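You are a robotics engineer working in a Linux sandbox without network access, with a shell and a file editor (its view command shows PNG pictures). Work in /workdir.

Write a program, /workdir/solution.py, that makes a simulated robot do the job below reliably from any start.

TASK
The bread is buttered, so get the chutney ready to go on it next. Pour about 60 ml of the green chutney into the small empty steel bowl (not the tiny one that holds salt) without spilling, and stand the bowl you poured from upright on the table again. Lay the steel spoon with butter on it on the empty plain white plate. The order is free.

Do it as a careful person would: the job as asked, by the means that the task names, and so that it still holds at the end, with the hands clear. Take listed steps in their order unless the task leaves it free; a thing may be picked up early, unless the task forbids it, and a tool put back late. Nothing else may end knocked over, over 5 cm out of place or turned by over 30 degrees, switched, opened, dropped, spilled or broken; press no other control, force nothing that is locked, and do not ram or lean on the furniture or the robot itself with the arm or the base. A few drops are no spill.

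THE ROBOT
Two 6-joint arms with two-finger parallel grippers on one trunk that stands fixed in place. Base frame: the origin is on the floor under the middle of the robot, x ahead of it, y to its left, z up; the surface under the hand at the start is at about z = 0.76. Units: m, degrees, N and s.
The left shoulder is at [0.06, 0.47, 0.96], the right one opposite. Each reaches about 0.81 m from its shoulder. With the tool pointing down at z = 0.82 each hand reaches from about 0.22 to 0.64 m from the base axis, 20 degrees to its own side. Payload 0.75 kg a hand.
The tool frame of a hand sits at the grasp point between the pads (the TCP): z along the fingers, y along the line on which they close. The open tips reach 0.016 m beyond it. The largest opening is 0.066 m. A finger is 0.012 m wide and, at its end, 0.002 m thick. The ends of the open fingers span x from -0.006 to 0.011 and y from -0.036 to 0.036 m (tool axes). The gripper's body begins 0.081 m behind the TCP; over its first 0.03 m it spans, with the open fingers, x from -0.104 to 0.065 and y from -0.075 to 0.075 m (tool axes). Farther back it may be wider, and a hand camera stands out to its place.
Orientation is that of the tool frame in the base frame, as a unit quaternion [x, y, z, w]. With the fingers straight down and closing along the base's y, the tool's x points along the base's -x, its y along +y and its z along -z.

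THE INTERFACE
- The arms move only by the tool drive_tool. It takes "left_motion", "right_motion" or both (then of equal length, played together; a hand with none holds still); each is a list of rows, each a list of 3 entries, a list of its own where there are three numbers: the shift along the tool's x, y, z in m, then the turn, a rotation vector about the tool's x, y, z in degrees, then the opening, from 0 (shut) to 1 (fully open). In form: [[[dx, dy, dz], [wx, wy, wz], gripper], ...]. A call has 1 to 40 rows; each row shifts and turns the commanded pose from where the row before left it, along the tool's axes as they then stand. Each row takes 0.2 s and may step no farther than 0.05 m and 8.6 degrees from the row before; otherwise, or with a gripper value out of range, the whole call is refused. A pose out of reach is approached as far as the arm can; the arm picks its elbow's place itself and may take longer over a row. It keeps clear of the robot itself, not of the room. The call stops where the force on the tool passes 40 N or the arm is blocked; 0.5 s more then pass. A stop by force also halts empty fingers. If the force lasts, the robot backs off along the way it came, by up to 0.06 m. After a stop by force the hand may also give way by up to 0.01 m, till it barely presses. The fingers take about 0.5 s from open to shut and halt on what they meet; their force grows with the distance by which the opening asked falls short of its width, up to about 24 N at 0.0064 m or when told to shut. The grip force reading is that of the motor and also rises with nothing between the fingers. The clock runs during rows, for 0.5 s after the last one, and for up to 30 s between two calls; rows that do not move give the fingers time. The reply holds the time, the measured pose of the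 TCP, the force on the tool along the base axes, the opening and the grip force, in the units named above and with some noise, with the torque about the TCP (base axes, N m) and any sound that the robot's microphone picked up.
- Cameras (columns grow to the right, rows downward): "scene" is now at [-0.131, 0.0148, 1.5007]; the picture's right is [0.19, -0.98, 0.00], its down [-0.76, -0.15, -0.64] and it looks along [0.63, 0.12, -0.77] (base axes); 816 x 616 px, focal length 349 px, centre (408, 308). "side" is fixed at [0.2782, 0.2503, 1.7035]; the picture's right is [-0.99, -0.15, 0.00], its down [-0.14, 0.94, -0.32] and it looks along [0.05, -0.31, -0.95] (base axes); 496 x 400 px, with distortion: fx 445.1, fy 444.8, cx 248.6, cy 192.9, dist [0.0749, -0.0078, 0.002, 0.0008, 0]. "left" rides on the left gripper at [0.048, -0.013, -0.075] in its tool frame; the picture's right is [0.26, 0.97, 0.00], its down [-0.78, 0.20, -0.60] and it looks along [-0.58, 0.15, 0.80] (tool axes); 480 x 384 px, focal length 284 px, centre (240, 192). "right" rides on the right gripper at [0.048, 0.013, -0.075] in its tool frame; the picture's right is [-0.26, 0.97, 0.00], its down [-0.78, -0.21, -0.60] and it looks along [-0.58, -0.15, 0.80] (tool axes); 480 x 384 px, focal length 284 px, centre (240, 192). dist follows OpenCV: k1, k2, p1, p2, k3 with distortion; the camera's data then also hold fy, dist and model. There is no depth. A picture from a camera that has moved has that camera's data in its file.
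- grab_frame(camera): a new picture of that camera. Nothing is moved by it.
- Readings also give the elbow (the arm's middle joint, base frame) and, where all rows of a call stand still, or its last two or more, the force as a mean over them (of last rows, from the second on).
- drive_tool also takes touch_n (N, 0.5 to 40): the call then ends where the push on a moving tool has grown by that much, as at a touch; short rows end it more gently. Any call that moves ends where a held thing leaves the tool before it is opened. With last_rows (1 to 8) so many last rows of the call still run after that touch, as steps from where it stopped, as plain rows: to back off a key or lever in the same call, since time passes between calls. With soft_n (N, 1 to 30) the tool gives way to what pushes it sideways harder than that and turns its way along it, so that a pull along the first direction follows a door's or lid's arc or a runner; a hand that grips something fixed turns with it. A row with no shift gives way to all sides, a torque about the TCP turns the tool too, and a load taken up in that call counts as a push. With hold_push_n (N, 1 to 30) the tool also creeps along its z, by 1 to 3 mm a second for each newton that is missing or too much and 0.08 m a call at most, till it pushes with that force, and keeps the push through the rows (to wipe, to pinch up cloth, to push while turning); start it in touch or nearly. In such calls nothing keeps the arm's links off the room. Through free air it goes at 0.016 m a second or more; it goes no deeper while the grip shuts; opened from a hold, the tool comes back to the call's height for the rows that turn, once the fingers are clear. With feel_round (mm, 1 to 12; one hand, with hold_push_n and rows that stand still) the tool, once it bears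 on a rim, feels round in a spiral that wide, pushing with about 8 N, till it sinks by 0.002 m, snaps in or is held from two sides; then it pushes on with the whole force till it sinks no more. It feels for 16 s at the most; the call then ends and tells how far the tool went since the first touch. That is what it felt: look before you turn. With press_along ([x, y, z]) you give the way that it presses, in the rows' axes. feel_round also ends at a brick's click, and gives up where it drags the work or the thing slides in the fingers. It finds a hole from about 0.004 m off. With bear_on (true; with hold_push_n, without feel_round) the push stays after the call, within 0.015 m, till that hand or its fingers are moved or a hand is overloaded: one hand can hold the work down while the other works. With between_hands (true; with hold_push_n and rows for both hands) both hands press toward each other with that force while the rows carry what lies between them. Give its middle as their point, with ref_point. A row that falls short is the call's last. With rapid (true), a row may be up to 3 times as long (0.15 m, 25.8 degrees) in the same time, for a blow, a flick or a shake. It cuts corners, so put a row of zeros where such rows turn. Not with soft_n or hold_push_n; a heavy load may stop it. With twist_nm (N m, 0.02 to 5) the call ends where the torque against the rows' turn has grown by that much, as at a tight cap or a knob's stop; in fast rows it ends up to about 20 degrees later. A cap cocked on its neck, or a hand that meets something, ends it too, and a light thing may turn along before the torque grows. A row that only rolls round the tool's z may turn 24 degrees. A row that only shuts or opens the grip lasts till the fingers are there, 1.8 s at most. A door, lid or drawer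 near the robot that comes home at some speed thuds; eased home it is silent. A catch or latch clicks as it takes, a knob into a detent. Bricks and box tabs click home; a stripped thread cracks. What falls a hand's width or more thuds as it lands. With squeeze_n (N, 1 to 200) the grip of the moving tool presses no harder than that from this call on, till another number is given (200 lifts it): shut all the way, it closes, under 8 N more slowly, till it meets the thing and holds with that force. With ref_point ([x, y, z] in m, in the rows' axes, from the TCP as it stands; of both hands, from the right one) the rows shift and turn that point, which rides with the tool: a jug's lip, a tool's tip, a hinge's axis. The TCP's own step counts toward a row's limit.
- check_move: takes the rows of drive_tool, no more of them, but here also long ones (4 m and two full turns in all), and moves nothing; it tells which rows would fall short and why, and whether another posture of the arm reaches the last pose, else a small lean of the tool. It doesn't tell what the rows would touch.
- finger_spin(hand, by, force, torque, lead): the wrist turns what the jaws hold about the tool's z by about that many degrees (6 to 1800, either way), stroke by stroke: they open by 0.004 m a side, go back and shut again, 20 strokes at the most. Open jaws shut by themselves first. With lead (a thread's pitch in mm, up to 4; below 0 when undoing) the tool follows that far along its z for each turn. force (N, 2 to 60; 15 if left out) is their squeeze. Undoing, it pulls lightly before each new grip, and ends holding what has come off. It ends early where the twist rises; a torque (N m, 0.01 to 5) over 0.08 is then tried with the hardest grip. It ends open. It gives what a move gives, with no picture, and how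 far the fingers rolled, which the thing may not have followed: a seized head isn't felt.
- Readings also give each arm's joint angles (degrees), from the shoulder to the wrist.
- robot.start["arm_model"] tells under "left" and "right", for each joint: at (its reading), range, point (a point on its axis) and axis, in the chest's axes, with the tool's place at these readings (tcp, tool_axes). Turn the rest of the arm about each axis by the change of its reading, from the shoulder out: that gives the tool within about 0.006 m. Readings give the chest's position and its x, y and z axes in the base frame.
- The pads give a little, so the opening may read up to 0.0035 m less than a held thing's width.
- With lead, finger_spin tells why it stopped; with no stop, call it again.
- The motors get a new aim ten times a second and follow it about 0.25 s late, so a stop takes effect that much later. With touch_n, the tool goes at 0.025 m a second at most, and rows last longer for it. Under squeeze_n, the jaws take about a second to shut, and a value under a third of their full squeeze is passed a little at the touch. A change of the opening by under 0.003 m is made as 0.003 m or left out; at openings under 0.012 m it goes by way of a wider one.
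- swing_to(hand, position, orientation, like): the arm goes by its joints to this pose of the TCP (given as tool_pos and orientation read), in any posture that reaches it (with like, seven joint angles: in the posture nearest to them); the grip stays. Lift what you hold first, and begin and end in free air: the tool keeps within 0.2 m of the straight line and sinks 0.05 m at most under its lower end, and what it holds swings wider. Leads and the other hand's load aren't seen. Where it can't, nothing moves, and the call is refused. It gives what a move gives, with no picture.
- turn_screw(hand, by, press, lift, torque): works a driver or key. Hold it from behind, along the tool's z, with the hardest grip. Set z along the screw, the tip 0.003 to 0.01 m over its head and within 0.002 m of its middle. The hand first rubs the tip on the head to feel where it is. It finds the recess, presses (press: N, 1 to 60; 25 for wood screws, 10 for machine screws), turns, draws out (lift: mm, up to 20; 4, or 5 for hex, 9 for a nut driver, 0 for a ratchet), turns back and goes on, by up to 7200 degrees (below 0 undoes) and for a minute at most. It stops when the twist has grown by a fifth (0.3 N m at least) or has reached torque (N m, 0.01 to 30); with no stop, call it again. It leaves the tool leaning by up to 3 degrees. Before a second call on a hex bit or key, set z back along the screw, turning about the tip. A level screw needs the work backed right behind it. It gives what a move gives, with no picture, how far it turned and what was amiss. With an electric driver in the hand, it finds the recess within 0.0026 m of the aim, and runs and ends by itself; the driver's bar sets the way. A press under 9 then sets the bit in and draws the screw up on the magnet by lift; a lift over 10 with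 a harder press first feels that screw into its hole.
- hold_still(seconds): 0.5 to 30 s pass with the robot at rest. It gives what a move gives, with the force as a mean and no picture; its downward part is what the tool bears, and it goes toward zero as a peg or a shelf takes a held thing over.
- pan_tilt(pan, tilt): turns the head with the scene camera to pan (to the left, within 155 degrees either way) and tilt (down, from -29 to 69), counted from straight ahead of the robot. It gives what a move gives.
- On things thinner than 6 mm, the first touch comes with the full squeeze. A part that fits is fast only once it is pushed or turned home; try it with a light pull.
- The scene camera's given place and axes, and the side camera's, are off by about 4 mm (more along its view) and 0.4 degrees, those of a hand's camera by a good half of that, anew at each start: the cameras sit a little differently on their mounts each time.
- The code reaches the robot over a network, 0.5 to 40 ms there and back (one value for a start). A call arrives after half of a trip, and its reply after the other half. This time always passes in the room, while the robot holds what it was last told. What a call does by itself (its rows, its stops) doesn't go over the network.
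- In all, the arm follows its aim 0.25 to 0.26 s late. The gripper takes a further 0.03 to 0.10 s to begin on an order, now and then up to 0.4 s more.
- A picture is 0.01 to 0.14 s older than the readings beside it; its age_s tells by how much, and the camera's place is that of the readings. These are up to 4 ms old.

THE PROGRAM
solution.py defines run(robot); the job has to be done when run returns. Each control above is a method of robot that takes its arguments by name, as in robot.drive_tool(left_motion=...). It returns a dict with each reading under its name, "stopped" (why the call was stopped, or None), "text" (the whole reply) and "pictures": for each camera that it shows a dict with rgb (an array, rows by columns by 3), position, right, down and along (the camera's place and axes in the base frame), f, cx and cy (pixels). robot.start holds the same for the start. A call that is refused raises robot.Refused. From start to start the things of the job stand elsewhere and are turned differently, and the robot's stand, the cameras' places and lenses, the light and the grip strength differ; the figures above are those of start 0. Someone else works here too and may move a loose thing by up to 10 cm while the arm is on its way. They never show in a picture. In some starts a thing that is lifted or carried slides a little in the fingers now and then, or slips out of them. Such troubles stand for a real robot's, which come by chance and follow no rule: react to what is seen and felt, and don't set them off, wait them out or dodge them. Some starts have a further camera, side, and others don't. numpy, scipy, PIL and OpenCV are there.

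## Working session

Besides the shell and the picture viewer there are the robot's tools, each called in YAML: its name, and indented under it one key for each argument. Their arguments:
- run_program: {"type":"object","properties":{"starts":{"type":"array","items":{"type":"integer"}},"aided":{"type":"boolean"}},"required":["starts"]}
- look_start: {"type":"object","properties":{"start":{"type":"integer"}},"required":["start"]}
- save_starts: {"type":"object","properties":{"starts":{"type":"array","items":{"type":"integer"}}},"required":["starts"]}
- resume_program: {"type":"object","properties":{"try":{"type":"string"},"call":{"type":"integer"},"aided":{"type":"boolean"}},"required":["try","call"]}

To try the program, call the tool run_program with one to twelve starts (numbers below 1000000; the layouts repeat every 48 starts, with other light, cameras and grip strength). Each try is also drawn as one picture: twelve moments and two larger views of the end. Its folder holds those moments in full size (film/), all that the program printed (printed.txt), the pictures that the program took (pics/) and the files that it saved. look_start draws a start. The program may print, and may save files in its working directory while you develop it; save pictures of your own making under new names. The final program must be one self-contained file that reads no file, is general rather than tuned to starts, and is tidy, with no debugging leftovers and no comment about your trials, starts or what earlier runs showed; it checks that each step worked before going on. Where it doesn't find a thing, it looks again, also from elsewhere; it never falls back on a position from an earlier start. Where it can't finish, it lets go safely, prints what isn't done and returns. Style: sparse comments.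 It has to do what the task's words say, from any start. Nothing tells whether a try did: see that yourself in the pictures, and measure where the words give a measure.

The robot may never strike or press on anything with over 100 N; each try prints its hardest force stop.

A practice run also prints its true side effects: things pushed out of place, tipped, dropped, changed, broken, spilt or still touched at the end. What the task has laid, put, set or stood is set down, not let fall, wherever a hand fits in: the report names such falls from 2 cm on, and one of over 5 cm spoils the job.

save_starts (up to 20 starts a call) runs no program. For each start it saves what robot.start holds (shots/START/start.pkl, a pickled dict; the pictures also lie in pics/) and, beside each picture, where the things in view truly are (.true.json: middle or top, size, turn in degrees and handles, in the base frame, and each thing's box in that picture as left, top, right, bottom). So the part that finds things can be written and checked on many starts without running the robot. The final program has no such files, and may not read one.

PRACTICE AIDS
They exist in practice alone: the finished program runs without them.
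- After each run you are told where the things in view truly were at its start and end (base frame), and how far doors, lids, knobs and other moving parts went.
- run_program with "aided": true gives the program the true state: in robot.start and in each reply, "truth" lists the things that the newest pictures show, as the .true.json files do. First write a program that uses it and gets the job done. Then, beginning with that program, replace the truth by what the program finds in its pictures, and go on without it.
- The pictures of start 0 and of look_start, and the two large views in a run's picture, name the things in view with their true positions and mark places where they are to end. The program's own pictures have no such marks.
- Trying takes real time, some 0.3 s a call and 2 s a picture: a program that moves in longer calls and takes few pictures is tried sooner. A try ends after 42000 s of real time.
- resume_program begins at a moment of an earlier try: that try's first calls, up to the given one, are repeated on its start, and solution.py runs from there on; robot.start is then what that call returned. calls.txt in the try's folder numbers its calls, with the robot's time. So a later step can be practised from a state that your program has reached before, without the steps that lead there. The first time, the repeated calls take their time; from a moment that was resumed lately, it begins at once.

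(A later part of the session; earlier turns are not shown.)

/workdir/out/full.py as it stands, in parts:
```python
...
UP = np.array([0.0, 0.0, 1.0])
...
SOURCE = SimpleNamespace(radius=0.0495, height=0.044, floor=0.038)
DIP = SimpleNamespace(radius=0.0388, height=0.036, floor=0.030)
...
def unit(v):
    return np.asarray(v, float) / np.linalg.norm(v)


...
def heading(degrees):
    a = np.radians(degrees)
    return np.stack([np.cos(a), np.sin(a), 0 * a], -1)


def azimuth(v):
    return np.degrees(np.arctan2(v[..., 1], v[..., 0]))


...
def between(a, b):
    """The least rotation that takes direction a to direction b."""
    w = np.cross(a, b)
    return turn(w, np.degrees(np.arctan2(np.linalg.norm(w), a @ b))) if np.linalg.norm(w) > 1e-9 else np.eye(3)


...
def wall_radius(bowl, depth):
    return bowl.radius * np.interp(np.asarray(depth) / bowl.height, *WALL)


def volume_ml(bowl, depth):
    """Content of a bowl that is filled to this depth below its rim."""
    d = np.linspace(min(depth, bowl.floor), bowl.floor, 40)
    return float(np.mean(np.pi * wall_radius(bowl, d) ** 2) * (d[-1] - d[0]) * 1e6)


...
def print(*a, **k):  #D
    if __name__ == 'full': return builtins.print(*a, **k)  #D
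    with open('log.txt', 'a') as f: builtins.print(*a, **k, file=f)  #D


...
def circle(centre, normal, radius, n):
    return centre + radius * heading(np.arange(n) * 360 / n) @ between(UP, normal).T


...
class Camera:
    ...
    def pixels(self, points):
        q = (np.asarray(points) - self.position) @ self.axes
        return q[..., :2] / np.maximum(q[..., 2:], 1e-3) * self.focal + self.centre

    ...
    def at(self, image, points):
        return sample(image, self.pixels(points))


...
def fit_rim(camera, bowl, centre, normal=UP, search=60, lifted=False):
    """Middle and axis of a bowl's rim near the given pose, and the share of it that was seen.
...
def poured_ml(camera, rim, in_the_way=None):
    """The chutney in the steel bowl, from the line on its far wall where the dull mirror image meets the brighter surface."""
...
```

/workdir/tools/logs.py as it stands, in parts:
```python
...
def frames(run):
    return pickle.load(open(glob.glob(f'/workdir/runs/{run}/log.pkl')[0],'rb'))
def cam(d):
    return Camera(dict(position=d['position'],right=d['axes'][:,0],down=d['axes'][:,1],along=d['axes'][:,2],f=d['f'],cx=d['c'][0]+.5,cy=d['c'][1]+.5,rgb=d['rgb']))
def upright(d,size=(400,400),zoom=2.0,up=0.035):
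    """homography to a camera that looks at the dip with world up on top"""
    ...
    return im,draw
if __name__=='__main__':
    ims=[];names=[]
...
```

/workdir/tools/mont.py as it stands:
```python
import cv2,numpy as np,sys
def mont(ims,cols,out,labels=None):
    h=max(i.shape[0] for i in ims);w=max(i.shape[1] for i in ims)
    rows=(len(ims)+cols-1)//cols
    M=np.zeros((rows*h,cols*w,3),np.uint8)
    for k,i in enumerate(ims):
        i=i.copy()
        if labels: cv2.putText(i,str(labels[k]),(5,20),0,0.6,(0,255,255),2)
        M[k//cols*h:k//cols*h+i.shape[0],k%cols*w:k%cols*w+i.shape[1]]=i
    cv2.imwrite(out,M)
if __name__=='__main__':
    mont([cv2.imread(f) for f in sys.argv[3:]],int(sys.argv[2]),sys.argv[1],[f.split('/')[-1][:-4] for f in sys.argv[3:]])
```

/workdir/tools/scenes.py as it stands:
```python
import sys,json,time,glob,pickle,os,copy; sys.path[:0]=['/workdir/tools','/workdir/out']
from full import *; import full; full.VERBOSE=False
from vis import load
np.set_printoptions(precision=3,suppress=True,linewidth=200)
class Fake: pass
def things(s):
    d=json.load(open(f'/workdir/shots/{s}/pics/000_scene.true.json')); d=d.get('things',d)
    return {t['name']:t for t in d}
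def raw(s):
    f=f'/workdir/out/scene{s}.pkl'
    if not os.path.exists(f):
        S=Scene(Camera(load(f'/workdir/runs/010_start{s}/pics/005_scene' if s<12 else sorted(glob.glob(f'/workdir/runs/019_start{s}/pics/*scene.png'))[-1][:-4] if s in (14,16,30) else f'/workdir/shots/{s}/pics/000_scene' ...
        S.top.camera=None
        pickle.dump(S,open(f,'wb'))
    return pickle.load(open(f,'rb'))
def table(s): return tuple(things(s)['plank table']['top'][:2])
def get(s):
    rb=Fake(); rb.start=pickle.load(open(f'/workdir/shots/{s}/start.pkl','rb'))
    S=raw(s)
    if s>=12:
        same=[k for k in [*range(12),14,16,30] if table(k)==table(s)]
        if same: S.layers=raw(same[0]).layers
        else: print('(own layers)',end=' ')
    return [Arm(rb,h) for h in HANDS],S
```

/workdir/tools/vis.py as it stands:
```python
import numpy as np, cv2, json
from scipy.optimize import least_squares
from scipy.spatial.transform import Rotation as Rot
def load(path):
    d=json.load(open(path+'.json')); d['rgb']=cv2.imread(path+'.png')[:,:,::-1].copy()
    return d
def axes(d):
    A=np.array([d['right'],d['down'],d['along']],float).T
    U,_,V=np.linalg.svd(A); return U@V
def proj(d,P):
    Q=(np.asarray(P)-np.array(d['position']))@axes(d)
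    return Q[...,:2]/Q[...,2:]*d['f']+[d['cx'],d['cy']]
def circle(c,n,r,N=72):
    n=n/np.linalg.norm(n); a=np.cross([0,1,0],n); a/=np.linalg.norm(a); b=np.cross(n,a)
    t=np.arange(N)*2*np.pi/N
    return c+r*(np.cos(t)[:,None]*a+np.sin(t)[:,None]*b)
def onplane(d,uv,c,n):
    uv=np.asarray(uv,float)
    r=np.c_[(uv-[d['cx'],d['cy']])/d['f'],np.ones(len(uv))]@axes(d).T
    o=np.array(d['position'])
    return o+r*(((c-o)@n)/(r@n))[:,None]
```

```bash
cd /workdir && cat > tools/brief.py <<'E'
import sys,re
for run in sys.argv[1:]:
    print('=====',run)
    out=[]
    for l in open(f'/workdir/runs/{run}/log.txt'):
        l=l.rstrip()
        if re.match(r'\s+t \d|round |spoon score|   resync|aside|   true |level strength|bowl (left|right)',l): continue
        l=re.sub(r'\s+',' ',l).replace('[ ','[').replace('.]',']').replace('. ',' ')
        l=re.sub(r'dip 0\.[5-9]\d* \[[^\]]*\] ','',l)
        if l.startswith((' ML',' held')): out[-1]+=l
        else: out.append(l)
    print('\n'.join(o[:190] for o in out[:70]))
E
python tools/brief.py 020_start7 020_start0 020_start26 020_start1; tail -32 runs/020_start26/log.txt | cut -c1-200 | grep -v "^round\|^spoon s" | head -14
```

```text
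===== 020_start7
spoon plan right -1.9 grasp [-0.038 0 0.0089] [0.5 0 -0.866] [-0.866 0 -0.5 ] rest [0.3499 0.1507 0.782 ] 70
chutney plan right -2.2 dir 150 [-0.2 -0.7 -0.5 -0.8 13 ]
a bowl is not where it was
chutney plan right -2.2 dir 135 [-0 -0.5 -0.5 -1.1 13 ]
LOOK 0 tilt 0.0 model
LOOK 1 tilt 25 true tilt 26 lip [-2 22 62] model [-0 11 63] held 0.87 off [-4.8 14.4 -3.2] angle 1.8 tilt 25.7
LOOK 2 tilt 33 true tilt 33 lip [-3 2 50] model [-5 1 51]
the empty bowl is not where it was
chutney plan right -2.2 dir 150 [-0.2 -0.7 -0.5 -0.8 13 ]
LOOK 3 tilt 0.0 model
LOOK 4 tilt 25 true tilt 27 lip [-2 29 38] model [1 11 63] held 0.97 off [-21.8 -15.4 -26.3] angle 16.9 tilt 24.6
LOOK 5 tilt 33 true tilt 34 lip [1 1 52] model [-4 -1 50] held 0.9 off [-2.2 2.4 -0.8] angle 1.6 tilt 34.0
LOOK 6 tilt 37 true tilt 37 lip [2 1 44] model [-4 1 42] ML 0.0
LOOK 7 tilt 40.0 true tilt 40 lip [3 1 42] model [-2 1 40] ML 0.0
LOOK 8 tilt 43.0 true tilt 43 lip [1 -0 42] model [-4 -1 41] ML 0.0
LOOK 9 tilt 46.0 true tilt 46 lip [-2 2 37] model [-6 1 36] ML 0.0
LOOK 10 tilt 49.0 true tilt 50 lip [-1 0 35] model [-4 -1 35] ML 0.0
LOOK 11 tilt 52.0 true tilt 53 lip [-1 2 33] model [-3 -0 33] ML 23.3
LOOK 12 tilt 55.0 true tilt 56 lip [-3 3 31] model [-5 0 31] ML 41.5
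LOOK 13 tilt 55.3 true tilt 56 lip [-4 2 30] model [-5 0 29] ML 44.4
LOOK 14 tilt 56.3 true tilt 57 lip [-3 2 30] model [-5 1 29] ML 44.4
LOOK 15 tilt 57.3 true tilt 58 lip [-4 3 30] model [-6 1 30] ML 44.4
LOOK 16 tilt 58.3 true tilt 59 lip [-3 2 30] model [-4 -0 29] ML 44.4
LOOK 17 tilt 59.3 true tilt 60 lip [-3 3 29] model [-4 1 28] ML 44.4
LOOK 18 tilt 60.3 true tilt 61 lip [-4 3 28] model [-5 1 27] ML 43.0
LOOK 19 tilt 61.4 true tilt 62 lip [-4 2 28] model [-5 1 27] ML 51.9
LOOK 20 tilt 61.7 true tilt 62 lip [-4 2 29] model [-4 0 27] ML 53.4
LOOK 21 tilt 62.7 true tilt 63 lip [-4 3 27] model [-5 2 26] ML 53.4
LOOK 22 tilt 63.7 true tilt 64 lip [-4 3 29] model [-5 1 28] ML 54.9
LOOK 23 tilt 33 true tilt 32 lip [6 -2 51] model [-2 -0 47] ML 54.9
Done: about 55 ml poured.
===== 020_start0
spoon plan right -2.3 grasp [-0.038 0 0.0089] [0.5 0 -0.866] [-0.866 0 -0.5 ] rest [0.3488 0.1478 0.782 ] 70
chutney plan right -4.2 dir 165 [-2.1 -0.8 -0.5 -0.8 35 ]
LOOK 0 tilt 0.0 model
LOOK 1 tilt 25 true tilt 24 lip [17 2 69] model [3 13 59] held 0.92 off [6.9 -3.5 6.7] angle 1.8 tilt 25.0
LOOK 2 tilt 33 true tilt 31 lip [5 -5 53] model [-4 -1 49] held 0.89 off [2.1 -0.1 0.6] angle 0.7 tilt 32.4
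LOOK 3 tilt 37 true tilt 36 lip [4 -3 43] model [-4 -0 40] ML 0.0
LOOK 4 tilt 40.0 true tilt 38 lip [8 -2 46] model [-2 -0 43] ML 0.0
LOOK 5 tilt 43.0 true tilt 41 lip [9 -1 42] model [-2 1 40] ML 0.0
LOOK 6 tilt 46.0 true tilt 44 lip [6 -2 40] model [-6 1 39] ML 0.0
LOOK 7 tilt 49.0 true tilt 46 lip [7 -2 36] model [-5 -0 34] ML 0.0
LOOK 8 tilt 52.0 true tilt 50 lip [6 -1 35] model [-6 -0 34] ML 0.0
LOOK 9 tilt 55.0 true tilt 52 lip [11 -1 31] model [-3 -0 30] ML 0.0
LOOK 10 tilt 58.0 true tilt 55 lip [9 -0 29] model [-4 -0 28] ML 10.4
LOOK 11 tilt 61.0 true tilt 58 lip [8 2 28] model [-6 1 27] ML 28.7
LOOK 12 tilt 61.3 true tilt 58 lip [7 -2 34] model [-6 -2 32] ML 38.6
LOOK 13 tilt 61.6 true tilt 58 lip [9 -0 33] model [-4 1 31] ML 41.5
LOOK 14 tilt 62.8 true tilt 60 lip [8 -0 30] model [-6 -0 29] ML 45.9
LOOK 15 tilt 63.1 true tilt 60 lip [10 1 25] model [-4 1 24] ML 47.4
LOOK 16 tilt 64.1 true tilt 61 lip [9 -1 27] model [-4 -1 27] ML 47.4
LOOK 17 tilt 65.1 true tilt 62 lip [10 1 27] model [-4 1 26] ML 47.4
LOOK 18 tilt 66.1 true tilt 63 lip [9 -0 32] model [-5 -1 31] ML 47.4
LOOK 19 tilt 67.1 true tilt 64 lip [9 1 27] model [-4 0 26] ML 47.4
LOOK 20 tilt 68.1 true tilt 65 lip [8 1 26] model [-5 1 26] ML 47.4
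LOOK 21 tilt 69.1 true tilt 66 lip [10 -1 26] model [-3 -1 25] ML 47.4
LOOK 22 tilt 70.1 true tilt 67 lip [9 -1 28] model [-5 -1 27] ML 47.4
LOOK 23 tilt 71.1 true tilt 68 lip [8 1 28] model [-6 1 27] ML 47.4
LOOK 24 tilt 72.1 true tilt 69 lip [9 1 25] model [-5 1 24] ML 47.4
LOOK 25 tilt 73.1 true tilt 70 lip [10 1 25] model [-4 1 25] ML 47.4
LOOK 26 tilt 74.1 true tilt 71 lip [9 2 27] model [-5 1 27] ML 47.4
LOOK 27 tilt 75.1 true tilt 72 lip [10 0 27] model [-3 -0 25] ML 56.4
LOOK 28 tilt 33 true tilt 32 lip [6 -5 52] model [-1 -3 50] ML 58.0
Done: about 58 ml poured.
===== 020_start26
spoon plan right -4.9 grasp [-0.038 0 0.0081] [0.6428 0 -0.766 ] [-0.766 0 -0.6428] rest [0.3522 0.1868 0.782 ] 70
chutney plan left -5.3 dir 210 [-1.9 -1.7 -0.8 -0.8 48 ]
a bowl is not where it was
chutney plan left -5.3 dir 210 [-1.9 -1.7 -0.8 -0.8 48 ]
a bowl is not where it was
chutney plan left -5.3 dir 210 [-1.9 -1.7 -0.8 -0.8 48 ]
a bowl is not where it was
chutney plan left -5.3 dir 210 [-1.9 -1.7 -0.8 -0.8 48 ]
a bowl is not where it was
chutney plan left -5.3 dir 210 [-1.9 -1.7 -0.8 -0.8 48 ]
a bowl is not where it was
chutney plan left -5.3 dir 210 [-1.9 -1.7 -0.8 -0.8 48 ]
a bowl is not where it was
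Not done: the chutney is not poured
===== 020_start1
spoon plan right -5.2 grasp [-0.038 0 0.0081] [0.6428 0 -0.766 ] [-0.766 0 -0.6428] rest [0.3463 0.1807 0.782 ] 70
chutney plan right -8.7 relay [0.48 -0.02 0.826]
chutney plan left -5.5 dir 195 [-2.6 -1.3 -0.5 -1.1 49 ]
LOOK 0 tilt 0.0 model
LOOK 1 tilt 25 true tilt 25 lip [6 -2 61] model [3 -10 63] held 0.88 off [-7.6 -0.3 -8 ] angle 0.3 tilt 24.5
LOOK 2 tilt 33 true tilt 34 lip [8 7 57] model [-5 -1 49] held 0.85 off [1.1 1.4 1.4] angle 0.7 tilt 33.6
LOOK 3 tilt 37 true tilt 38 lip [4 6 49] model [-6 -0 43] ML 0.0
LOOK 4 tilt 40.0 true tilt 40 lip [7 7 49] model [-4 -1 43] ML 0.0
LOOK 5 tilt 43.0 true tilt 44 lip [6 8 44] model [-5 0 37] ML 0.0
LOOK 6 tilt 46.0 true tilt 46 lip [8 8 45] model [-4 0 37] ML 0.0
LOOK 7 tilt 49.0 true tilt 50 lip [9 10 40] model [-4 -0 33] ML 0.0
LOOK 8 tilt 52.0 true tilt 53 lip [9 10 39] model [-4 0 31] ML 0.0
LOOK 9 tilt 55.0 true tilt 56 lip [9 10 37] model [-4 -0 31] ML 0.0
LOOK 10 tilt 58.0 true tilt 59 lip [11 10 35] model [-4 -1 28] ML None
LOOK 11 tilt 61.0 true tilt 62 lip [10 11 34] model [-5 -1 27] ML 0.0
LOOK 12 tilt 64.0 true tilt 64 lip [11 11 36] model [-5 -0 28] ML 1.1
LOOK 13 tilt 67.0 true tilt 68 lip [12 12 32] model [-4 0 26] ML 6.8
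LOOK 14 tilt 70.0 true tilt 71 lip [12 13 34] model [-4 1 28] ML 6.8
LOOK 15 tilt 73.0 true tilt 74 lip [12 14 36] model [-6 1 31] ML 14.1
LOOK 16 tilt 76.0 true tilt 77 lip [13 13 35] model [-5 0 29] ML 18.0
LOOK 17 tilt 79.0 true tilt 80 lip [13 13 34] model [-5 1 28] ML 18.0
LOOK 18 tilt 82.0 true tilt 83 lip [15 13 34] model [-5 0 28] ML 26.0
LOOK 19 tilt 82.3 true tilt 83 lip [14 15 34] model [-4 2 29] ML 30.1
LOOK 20 tilt 82.6 true tilt 83 lip [15 13 34] model [-5 0 28] ML 30.1
LOOK 21 tilt 85.0 true tilt 86 lip [13 14 36] model [-5 0 31] ML 31.5
LOOK 22 tilt 87.2 true tilt 88 lip [15 14 34] model [-5 1 30] ML 31.5
LOOK 23 tilt 33 true tilt 33 lip [5 5 60] model [-6 -1 55] ML 40.0
chutney plan left -5.5 dir 195 [-2.6 -1.3 -0.5 -1.1 49 ]
LOOK 24 tilt 0.0 model
LOOK 25 tilt 25 true tilt 26 lip [5 -3 60] model [1 -10 63] held 0.64 off [-11.3 -3 -11.8] angle 1.1 tilt 26.0
LOOK 26 tilt 33 true tilt 33 lip [10 11 59] model [-5 -0 50] held 0.69 off [5.5 2.2 2.9] angle 1.8 tilt 33.7
LOOK 27 tilt 33 true tilt 33 lip [4 5 56] model [-5 -1 51] held 0.77 off [-1.1 -1.2 -0.7] angle 0.4 tilt 32.9
LOOK 28 tilt 37 true tilt 37 lip [6 8 54] model [-5 1 46] ML 38.6
LOOK 29 tilt 38.5 true tilt 39 lip [7 7 52] model [-4 0 45] ML 37.2
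LOOK 30 tilt 40.2 true tilt 41 lip [6 7 49] model [-5 -0 42] ML 37.2
LOOK 31 tilt 41.9 true tilt 42 lip [7 8 47] model [-5 -0 39] ML 37.2
LOOK 32 tilt 43.6 true tilt 44 lip [7 7 43] model [-4 -1 36] ML 38.6
LOOK 33 tilt 45.1 true tilt 45 lip [9 9 47] model [-4 1 38] ML 38.6
LOOK 34 tilt 46.7 true tilt 47 lip [9 9 43] model [-4 -0 34] ML 38.6
LOOK 35 tilt 48.2 true tilt 49 lip [8 9 42] model [-5 0 34] ML 37.2
LOOK 36 tilt 49.9 true tilt 50 lip [8 9 41] model [-5 -0 33] ML 37.2
LOOK 37 tilt 51.6 true tilt 52 lip [10 9 40] model [-4 -1 31] ML 37.2
LOOK 38 tilt 53.3 true tilt 54 lip [9 10 39] model [-4 0 30] ML 37.2
LOOK 39 tilt 54.9 true tilt 56 lip [10 12 39] model [-4 1 31] ML 37.2
LOOK 40 tilt 56.6 true tilt 57 lip [10 11 38] model [-5 0 30] ML 37.2
LOOK 41 tilt 58.3 true tilt 59 lip [10 11 37] model [-5 -0 29] ML 37.2
LOOK 42 tilt 60.0 true tilt 61 lip [10 11 35] model [-5 0 27] ML 37.2
LOOK 43 tilt 61.7 true tilt 63 lip [11 12 36] model [-5 -0 28] ML 37.2
LOOK 44 tilt 63.4 true tilt 64 lip [11 11 34] model [-5 -0 25] ML 37.2
LOOK 45 tilt 65.0 true tilt 65 lip [12 13 36] model [-5 1 28] ML 37.2
LOOK 46 tilt 66.7 true tilt 67 lip [12 13 35] model [-5 0 27] ML 35.7
LOOK 47 tilt 68.6 true tilt 69 lip [12 11 33] model [-5 -1 25] ML 37.2
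LOOK 48 tilt 70.2 true tilt 71 lip [11 13 36] model [-6 1 29] ML 37.2
LOOK 49 tilt 71.9 true tilt 72 lip [14 12 32] model [-4 -1 24] ML 35.7
LOOK 50 tilt 73.7 true tilt 75 lip [12 13 37] model [-6 1 29] ML 37.2
LOOK 51 tilt 75.4 true tilt 76 lip [15 13 33] model [-4 -0 26] ML 37.2
LOOK 52 tilt 77.1 true tilt 78 lip [14 14 36] model [-5 1 30] ML 37.2
LOOK 53 tilt 78.8 true tilt 79 lip [15 14 33] model [-4 0 26] ML 37.2
LOOK 54 tilt 80.5 true tilt 81 lip [14 13 36] model [-5 0 29] ML 37.2
LOOK 55 tilt 82.2 true tilt 82 lip [16 14 35] model [-5 0 29] ML 37.2
LOOK 56 tilt 83.8 true tilt 84 lip [15 13 34] model [-5 0 28] ML 37.2
LOOK 57 tilt 85.5 true tilt 86 lip [14 13 36] model [-6 -0 30] ML 37.2
LOOK 58 tilt 87.2 true tilt 88 lip [15 14 35] model [-5 0 30] ML 40.0
LOOK 59 tilt 33 true tilt 33 lip [5 3 56] model [-6 -3 50] ML 48.9
chutney plan left -5.5 dir 195 [-2.6 -1.3 -0.5 -1.1 49 ]
LOOK 60 tilt 0.0 model
LOOK 61 tilt 25 true tilt 26 lip [9 -1 63] model [5 -8 64] held 0.72 off [-11.7 -5.2 -8.1] angle 0.9 tilt 25.2
LOOK 62 tilt 33 true tilt 34 lip [11 15 59] model [-6 2 51] held 0.73 off [5.8 3.3 2.7] angle 2.1 tilt 33.8
LOOK 63 tilt 33 true tilt 34 lip [4 6 60] model [-6 1 55] held 0.71 off [-2.3 -1.5 -0.9] angle 0.4 tilt 33.8
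LOOK 64 tilt 37 true tilt 37 lip [8 6 50] model [-4 -1 43] ML 50.4
bowl right 0.0388 [0.5856 0.0294 0.8076] [ 0.0273 -0.0575  0.998 ] 0.94 expected [0.56  0.06  0.796]
a bowl is not where it was
   t 136.9 right 38 miss [-2.2  0.5  0.1] q [  0. -25. 112.   0.  90.  -1.] lead [ 0.2 -0.8 -0.9 -1.3  0.7  0.4] F 7 w 0.066
   true steel bowl of green chutney [0.461, -0.076, 0.782] tilt 0 yaw 86.0 [ 1.  2. 22.]
   true small steel dip bowl [0.559, 0.059, 0.778] tilt 0 yaw -116.0 [ 1.  1. 18.]
chutney plan left -5.3 dir 210 [-1.9 -1.7 -0.8 -0.8 48. ]
   t 149.2 right 37 miss [-0.  -1.3 -2.8] q [ 26.  22. 118. 143.  53.  48.] lead [-0.1  0.1  0.5 -0.2 -0.4  0.3] F 5 w 0.066
   t 150.6 right 4 miss [-2.3  1.5 -0.9] q [ 26.  28. 118. 145.  58.  45.] lead [-0.2 -0.   0.4  0.4  0.3 -0.6] F 13 w 0.066
bowl right 0.0388 [0.586  0.03   0.8072] [ 0.0333 -0.0581  0.9978] 0.93 expected [0.56  0.06  0.796]
bowl right 0.0388 [0.5861 0.0299 0.8073] [ 0.0303 -0.0564  0.998 ] 0.93 expected [0.56  0.06  0.796]
a bowl is not where it was
   t 158.9 right 38 miss [ 1.8  0.1 -0.3] q [  0. -25. 112.  -0.  89.  -1.] lead [ 0.  -0.9 -0.9 -1.2  0.8 -0.1] F 8 w 0.066
   true steel bowl of green chutney [0.461, -0.076, 0.782] tilt 0 yaw 86.0 [ 1.  2. 22.]
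   true small steel dip bowl [0.559, 0.059, 0.778] tilt 0 yaw -116.0 [ 1.  1. 18.]
```

```bash
cd /workdir
cat > tools/strip.py <<'E'
from logs import *
# strip.py RUN:i,j,k ... [zoom up]
ims=[];names=[]
zoom=float(os.environ.get('Z',2)) if 'os' in dir() else 2
import os
zoom=float(os.environ.get('Z',2)); up=float(os.environ.get('U',.05)); size=eval(os.environ.get('S','320,360')); cols=int(os.environ.get('C',6))
for a in sys.argv[1:]:
    run,idx=a.split(':'); L=frames(run)
    for i in map(int,idx.split(',')):
        im,draw=upright(L[i],size,zoom,up); ims.append(im); names.append(f"{run[4:]} {i} t{L[i]['tilt']:.0f}")
mont(ims,cols,'/workdir/out/a.png',names)
E
sed -i "/in dir()/d" tools/strip.py; cd tools; grep "LOOK 2 " ../runs/020_start7/log.txt; python strip.py 020_start7:2,4,12,17,19,23 020_start0:2,11,15,26,27,28 020_start1:2,15,22,23,59,64
```

```text
LOOK 2 tilt 33 dip 0.72 [ 2.1 17.3 11.5] true tilt 33 lip [-3.  2. 50.] model [-5.  1. 51.]
```

View /workdir/out/a.png

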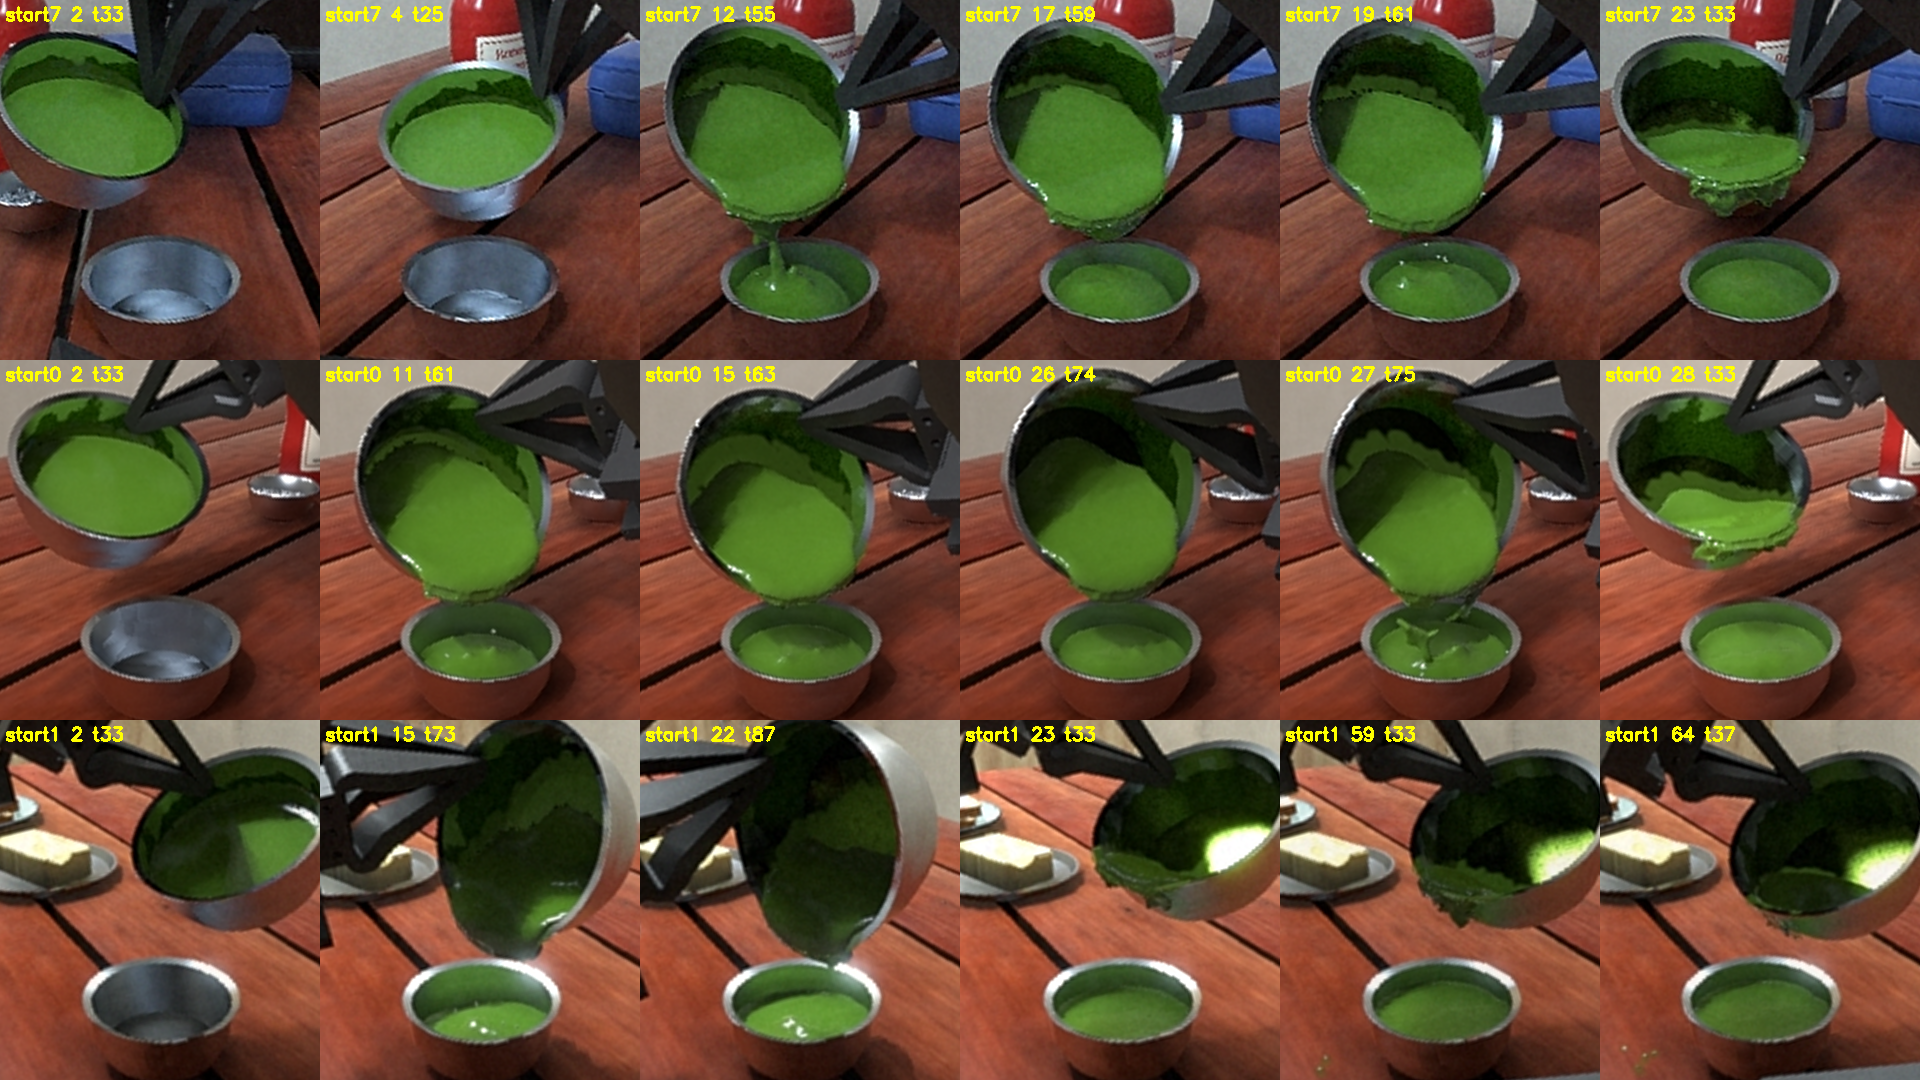

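```bash
cd /workdir && cat tools/t_rim.py | head -30; cat > tools/t_fill.py <<'E'
from scenes import *
from mont import mont
ims=[];names=[]
for s in range(12):
    T=things(s)['steel bowl of green chutney']; c0=np.array(T['centre'])+.022*UP
    best=None
    for f in sorted(glob.glob(f'/workdir/runs/010_start{s}/pics/0[01]?_[rl]*.png')):
        if '000_' in f: continue
        c=Camera(load(f[:-4])); 
        uv=c.pixels(c0)
        if not (40<uv[0]<440 and 40<uv[1]<344): continue
        ce,n,sh=fit_rim(c,SOURCE,c0)
        if best is None or sh>best[0]: best=(sh,c,ce,n)
    sh,c,ce,n=best
    R=between(n,UP); c.axes=R@c.axes; ce=c.position+R@(ce-c.position)
    angles=np.linspace(-70,70,140); depths=np.arange(0.0,0.034,0.0002)
    wall=ce+wall_radius(SOURCE,depths)[:,None,None]*heading(azimuth(ce-c.position)+angles)-depths[:,None,None]*UP
    im=np.stack([c.at(c.rgb[...,k],wall) for k in (2,1,0)],-1); im=np.nan_to_num(im).clip(0,255).astype(np.uint8)
    im=cv2.resize(im,None,fx=2,fy=2)
    for d in range(5,34,5): cv2.putText(im,f'{d}:{volume_ml(SOURCE,d/1000):.0f}-',(0,d*10+4),0,.4,(255,255,255))
    ims.append(im); names.append(f'{s} {sh:.2f} {np.degrees(np.arcsin(-unit(ce-c.position)[2])):.0f}')
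mont(ims,6,'/workdir/out/a.png',names)
E
cd tools && python t_fill.py
```

```text
import sys,json,time,glob; sys.path[:0]=['/workdir/tools','/workdir/out']
from full import *
from vis import load
np.set_printoptions(precision=1,suppress=True,linewidth=200)
for s in range(12):
    T={t['name']:t for t in json.load(open(f'runs/010_start{s}/truth.json'))}
    out=[]
    for cam,k,n,th in (('right',1,'steel bowl of green chutney',SOURCE),('left',0,'small steel dip bowl',DIP)):
        f=[x for x in sorted(glob.glob(f'runs/010_start{s}/pics/*{cam}.png')) if '000_' not in x][k]
        c=Camera(load(f[:-4])); p=at_height(T[n]['centre'],TABLE+th.height)
        m,nn,q=fit_rim(c,th.radius,p)
        K=between(nn,UP); tcp=c.position+c.axes@[0,-.015,.088]
        out+= [cam,(m-p)*1e3,np.degrees(rotvec(K))[:2],(tcp+K@(m-tcp)-p)*1e3,round(q,2)]
    print(s,*out)
```

View /workdir/out/a.png

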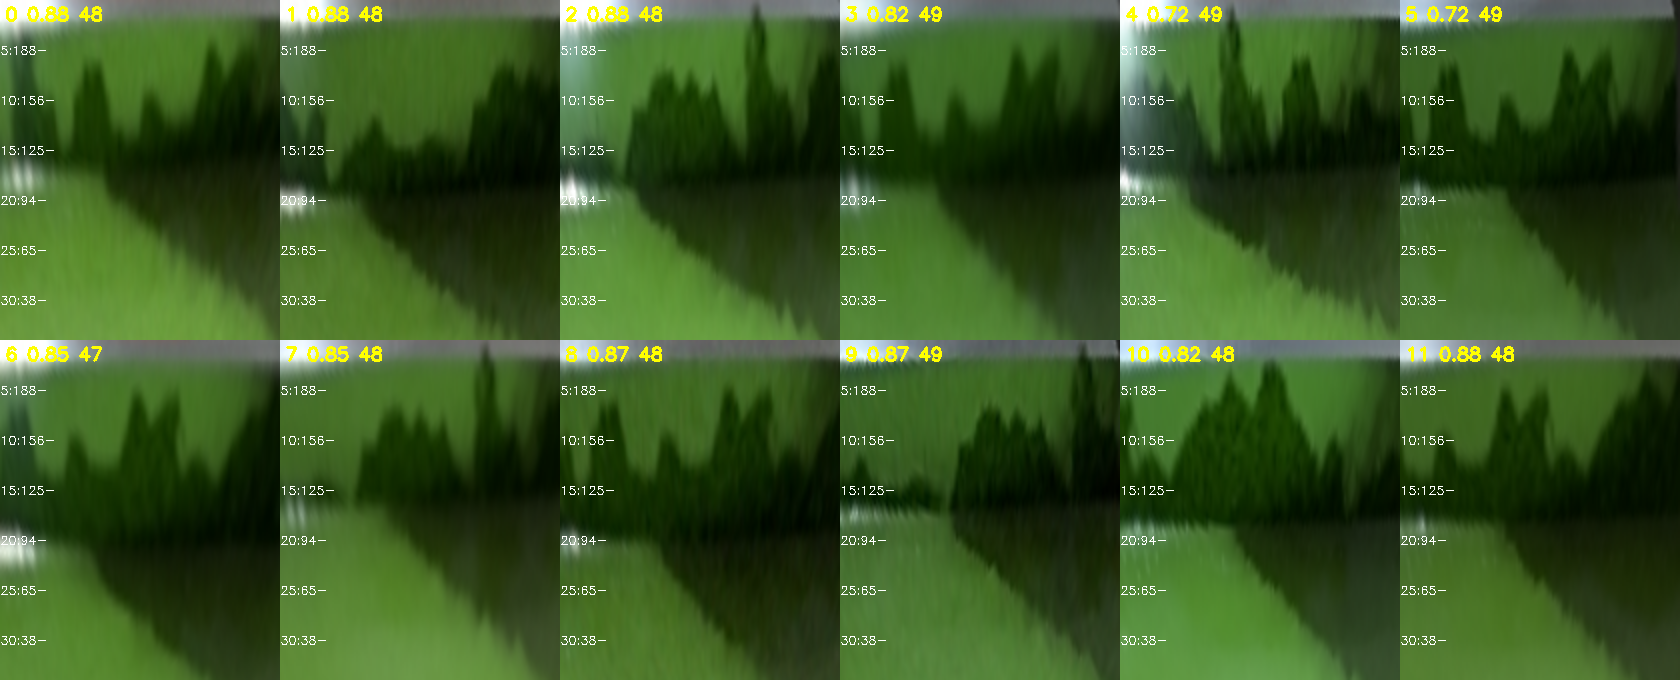

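```bash
cd /workdir; ls runs/020_start1/pics/*.png | awk -F/ '{print $NF}' | tr '\n' ' ' | sed 's/.png//g' | cut -c1-1500; echo; grep -n "ML\|chutney plan\|Done\|Not done" runs/020_start1/log.txt | awk '{printf "%s ", $NF}' | cut -c1-1500
```

```text
000_left 000_right 000_scene 000_side 006_scene 009_right 012_right 020_scene 031_scene 033_scene 036_right 038_right 054_scene 058_right 060_right 063_left 066_left 071_right 075_right 077_right 080_right 084_right 088_right 091_right 095_right 098_right 102_right 105_right 109_right 112_right 115_right 119_right 122_right 126_right 129_right 132_right 136_right 139_right 142_right 146_right 150_right 163_scene 166_right 168_right 171_left 174_left 178_right 182_right 184_right 186_right 189_right 192_right 195_right 199_right 202_right 205_right 208_right 212_right 215_right 218_right 221_right 224_right 228_right 231_right 234_right 237_right 240_right 244_right 247_right 250_right 253_right 256_right 260_right 263_right 266_right 269_right 272_right 275_right 279_right 282_right 285_right 289_right 301_scene 304_right 306_right 308_left 311_left 316_right 319_right 321_right 323_right 326_right 329_right 332_right 336_right 339_right 342_right 345_right 348_right 351_right 354_right 358_right 361_right 364_right 367_right 370_right 373_right 376_right 379_right 383_right 386_right 389_right 392_right 395_right 398_right 401_right 405_right 408_right 411_right 414_right 417_right 420_right 423_right 426_right 429_right 433_right 436_right 439_right 442_right 445_right 448_right 451_right 454_right 458_right 461_right 464_right 467_right 470_right 473_right 476_right 479_right 482_right 486_right 498_scene 501_right 503_right 505_left 508_left 512_right 515_right 517_right 

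0.826] ] 0.0 0.0 0.0 0.0 0.0 0.0 0.0 None 0.0 1.1 6.8 6.8 14.1 18.0 18.0 26.0 30.1 30.1 31.5 31.5 40.0 ] 38.6 37.2 37.2 37.2 38.6 38.6 38.6 37.2 37.2 37.2 37.2 37.2 37.2 37.2 37.2 37.2 37.2 37.2 35.7 37.2 37.2 35.7 37.2 37.2 37.2 37.2 37.2 37.2 37.2 37.2 40.0 48.9 ] 50.4 48.9 47.4 47.4 47.4 47.4 47.4 45.9 45.9 47.4 47.4 47.4 48.9 47.4 47.4 48.9 47.4 47.4 47.4 47.4 47.4 47.4 47.4 47.4 47.4 47.4 47.4 47.4 47.4 47.4 47.4 47.4 47.4 47.4 47.4 47.4 47.4 47.4 47.4 47.4 47.4 47.4 47.4 47.4 47.4 47.4 47.4 47.4 47.4 47.4 47.4 48.9 ] 47.4 47.4 47.4 54.9 47.4 47.4 47.4 54.9 48.9 51.9 51.9 51.9 51.9 51.9 50.4 50.4 48.9 47.4 47.4 47.4 47.4 47.4 47.4 47.4 47.4 47.4 47.4 47.4 48.9 47.4 48.9 48.9 47.4 48.9 48.9 47.4 48.9 48.9 48.9 48.9 48.9 48.9 48.9 47.4 47.4 47.4 47.4 47.4 47.4 47.4 47.4 47.4 47.4 47.4 47.4 47.4 47.4 47.4 47.4 47.4 47.4 48.9 ] 56.4 47.4 50.4 54.9 48.9 48.9 50.4 56.4 45.9 47.4 45.9 48.9 48.9 48.9 54.9 47.4 48.9 50.4 50.4 50.4 58.0 48.9 poured 
```

```bash
cd /workdir && cat > tools/t_rest.py <<'E'
from scenes import *
from mont import mont
ims=[];names=[]
for n in ('063_left','171_left','308_left','505_left'):
    ims.append(cv2.imread(f'/workdir/runs/020_start1/pics/{n}.png')); names.append(n)
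for n in ('060_right','168_right','306_right','503_right'):
    im=cv2.imread(f'/workdir/runs/020_start1/pics/{n}.png'); c=Camera(load(f'/workdir/runs/020_start1/pics/{n}'))
    ce,nn,sh=fit_rim(c,DIP,np.array([.605,.033,.796])); u,v=np.round(c.pixels(ce)).astype(int)
    ims.append(cv2.resize(im[max(v-48,0):v+48,max(u-60,0):u+60],(480,384),interpolation=cv2.INTER_CUBIC)); names.append(n)
mont(ims,4,'/workdir/out/a.png',names)
E
cd tools && python t_rest.py
```

```text
(no output)
```

View /workdir/out/a.png

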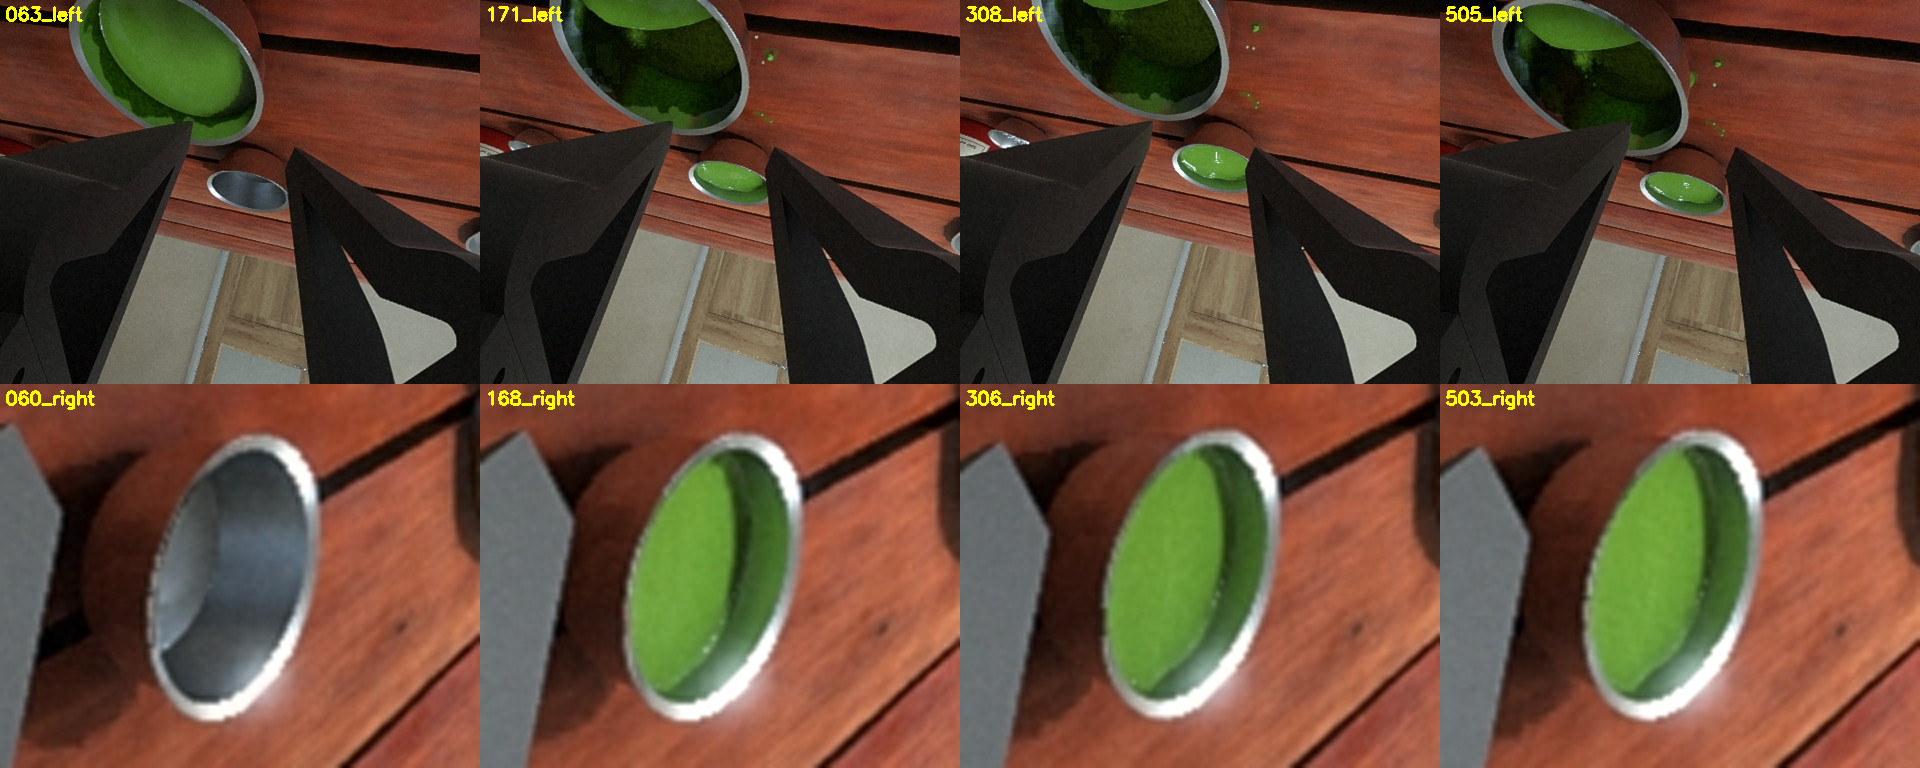

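```bash
cd /workdir && cat > tools/unwrap.py <<'E'
from logs import *
import os
def unwrap(c,ce,span=90):
    angles=np.linspace(-span,span,150); depths=np.arange(-0.004,0.034,0.0002)
    wall=ce+np.where(depths<0,DIP.radius*.95-depths,wall_radius(DIP,depths))[:,None,None]*heading(azimuth(ce-c.position)-angles)-depths.clip(0)[:,None,None]*UP
    im=np.stack([c.at(c.rgb[...,k],wall) for k in (2,1,0)],-1); im=np.nan_to_num(im).clip(0,255).astype(np.uint8)
    im=cv2.resize(im,None,fx=2,fy=1.5)
    for d in (0,5,10,15,20,25,30):
        y=int((d+4)*7.5); cv2.putText(im,f'{d}:{volume_ml(DIP,d/1000):.0f}',(0,y+4),0,.35,(255,255,255))
        for x in range(45,300,25): cv2.circle(im,(x,y),1,(0,0,255),-1)
    return im
if __name__=='__main__':
    ims=[];names=[]
    for a in sys.argv[1:]:
        run,idx=a.split(':'); L=frames(run)
        for i in map(int,idx.split(',')):
            ims.append(unwrap(cam(L[i]),L[i]['dip'])); names.append(f"{run[4:]} {i} {poured_ml(cam(L[i]),L[i]['dip']) or -1:.0f}")
    mont(ims,6,'/workdir/out/a.png',names)
E
cd tools && python unwrap.py 020_start1:0,18,22,23,24,60 020_start0:0,11,13,20,27,28 020_start7:3,11,12,17,19,23 017_start6:0,11,16,20,24,27
```

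```text
(no output)
```

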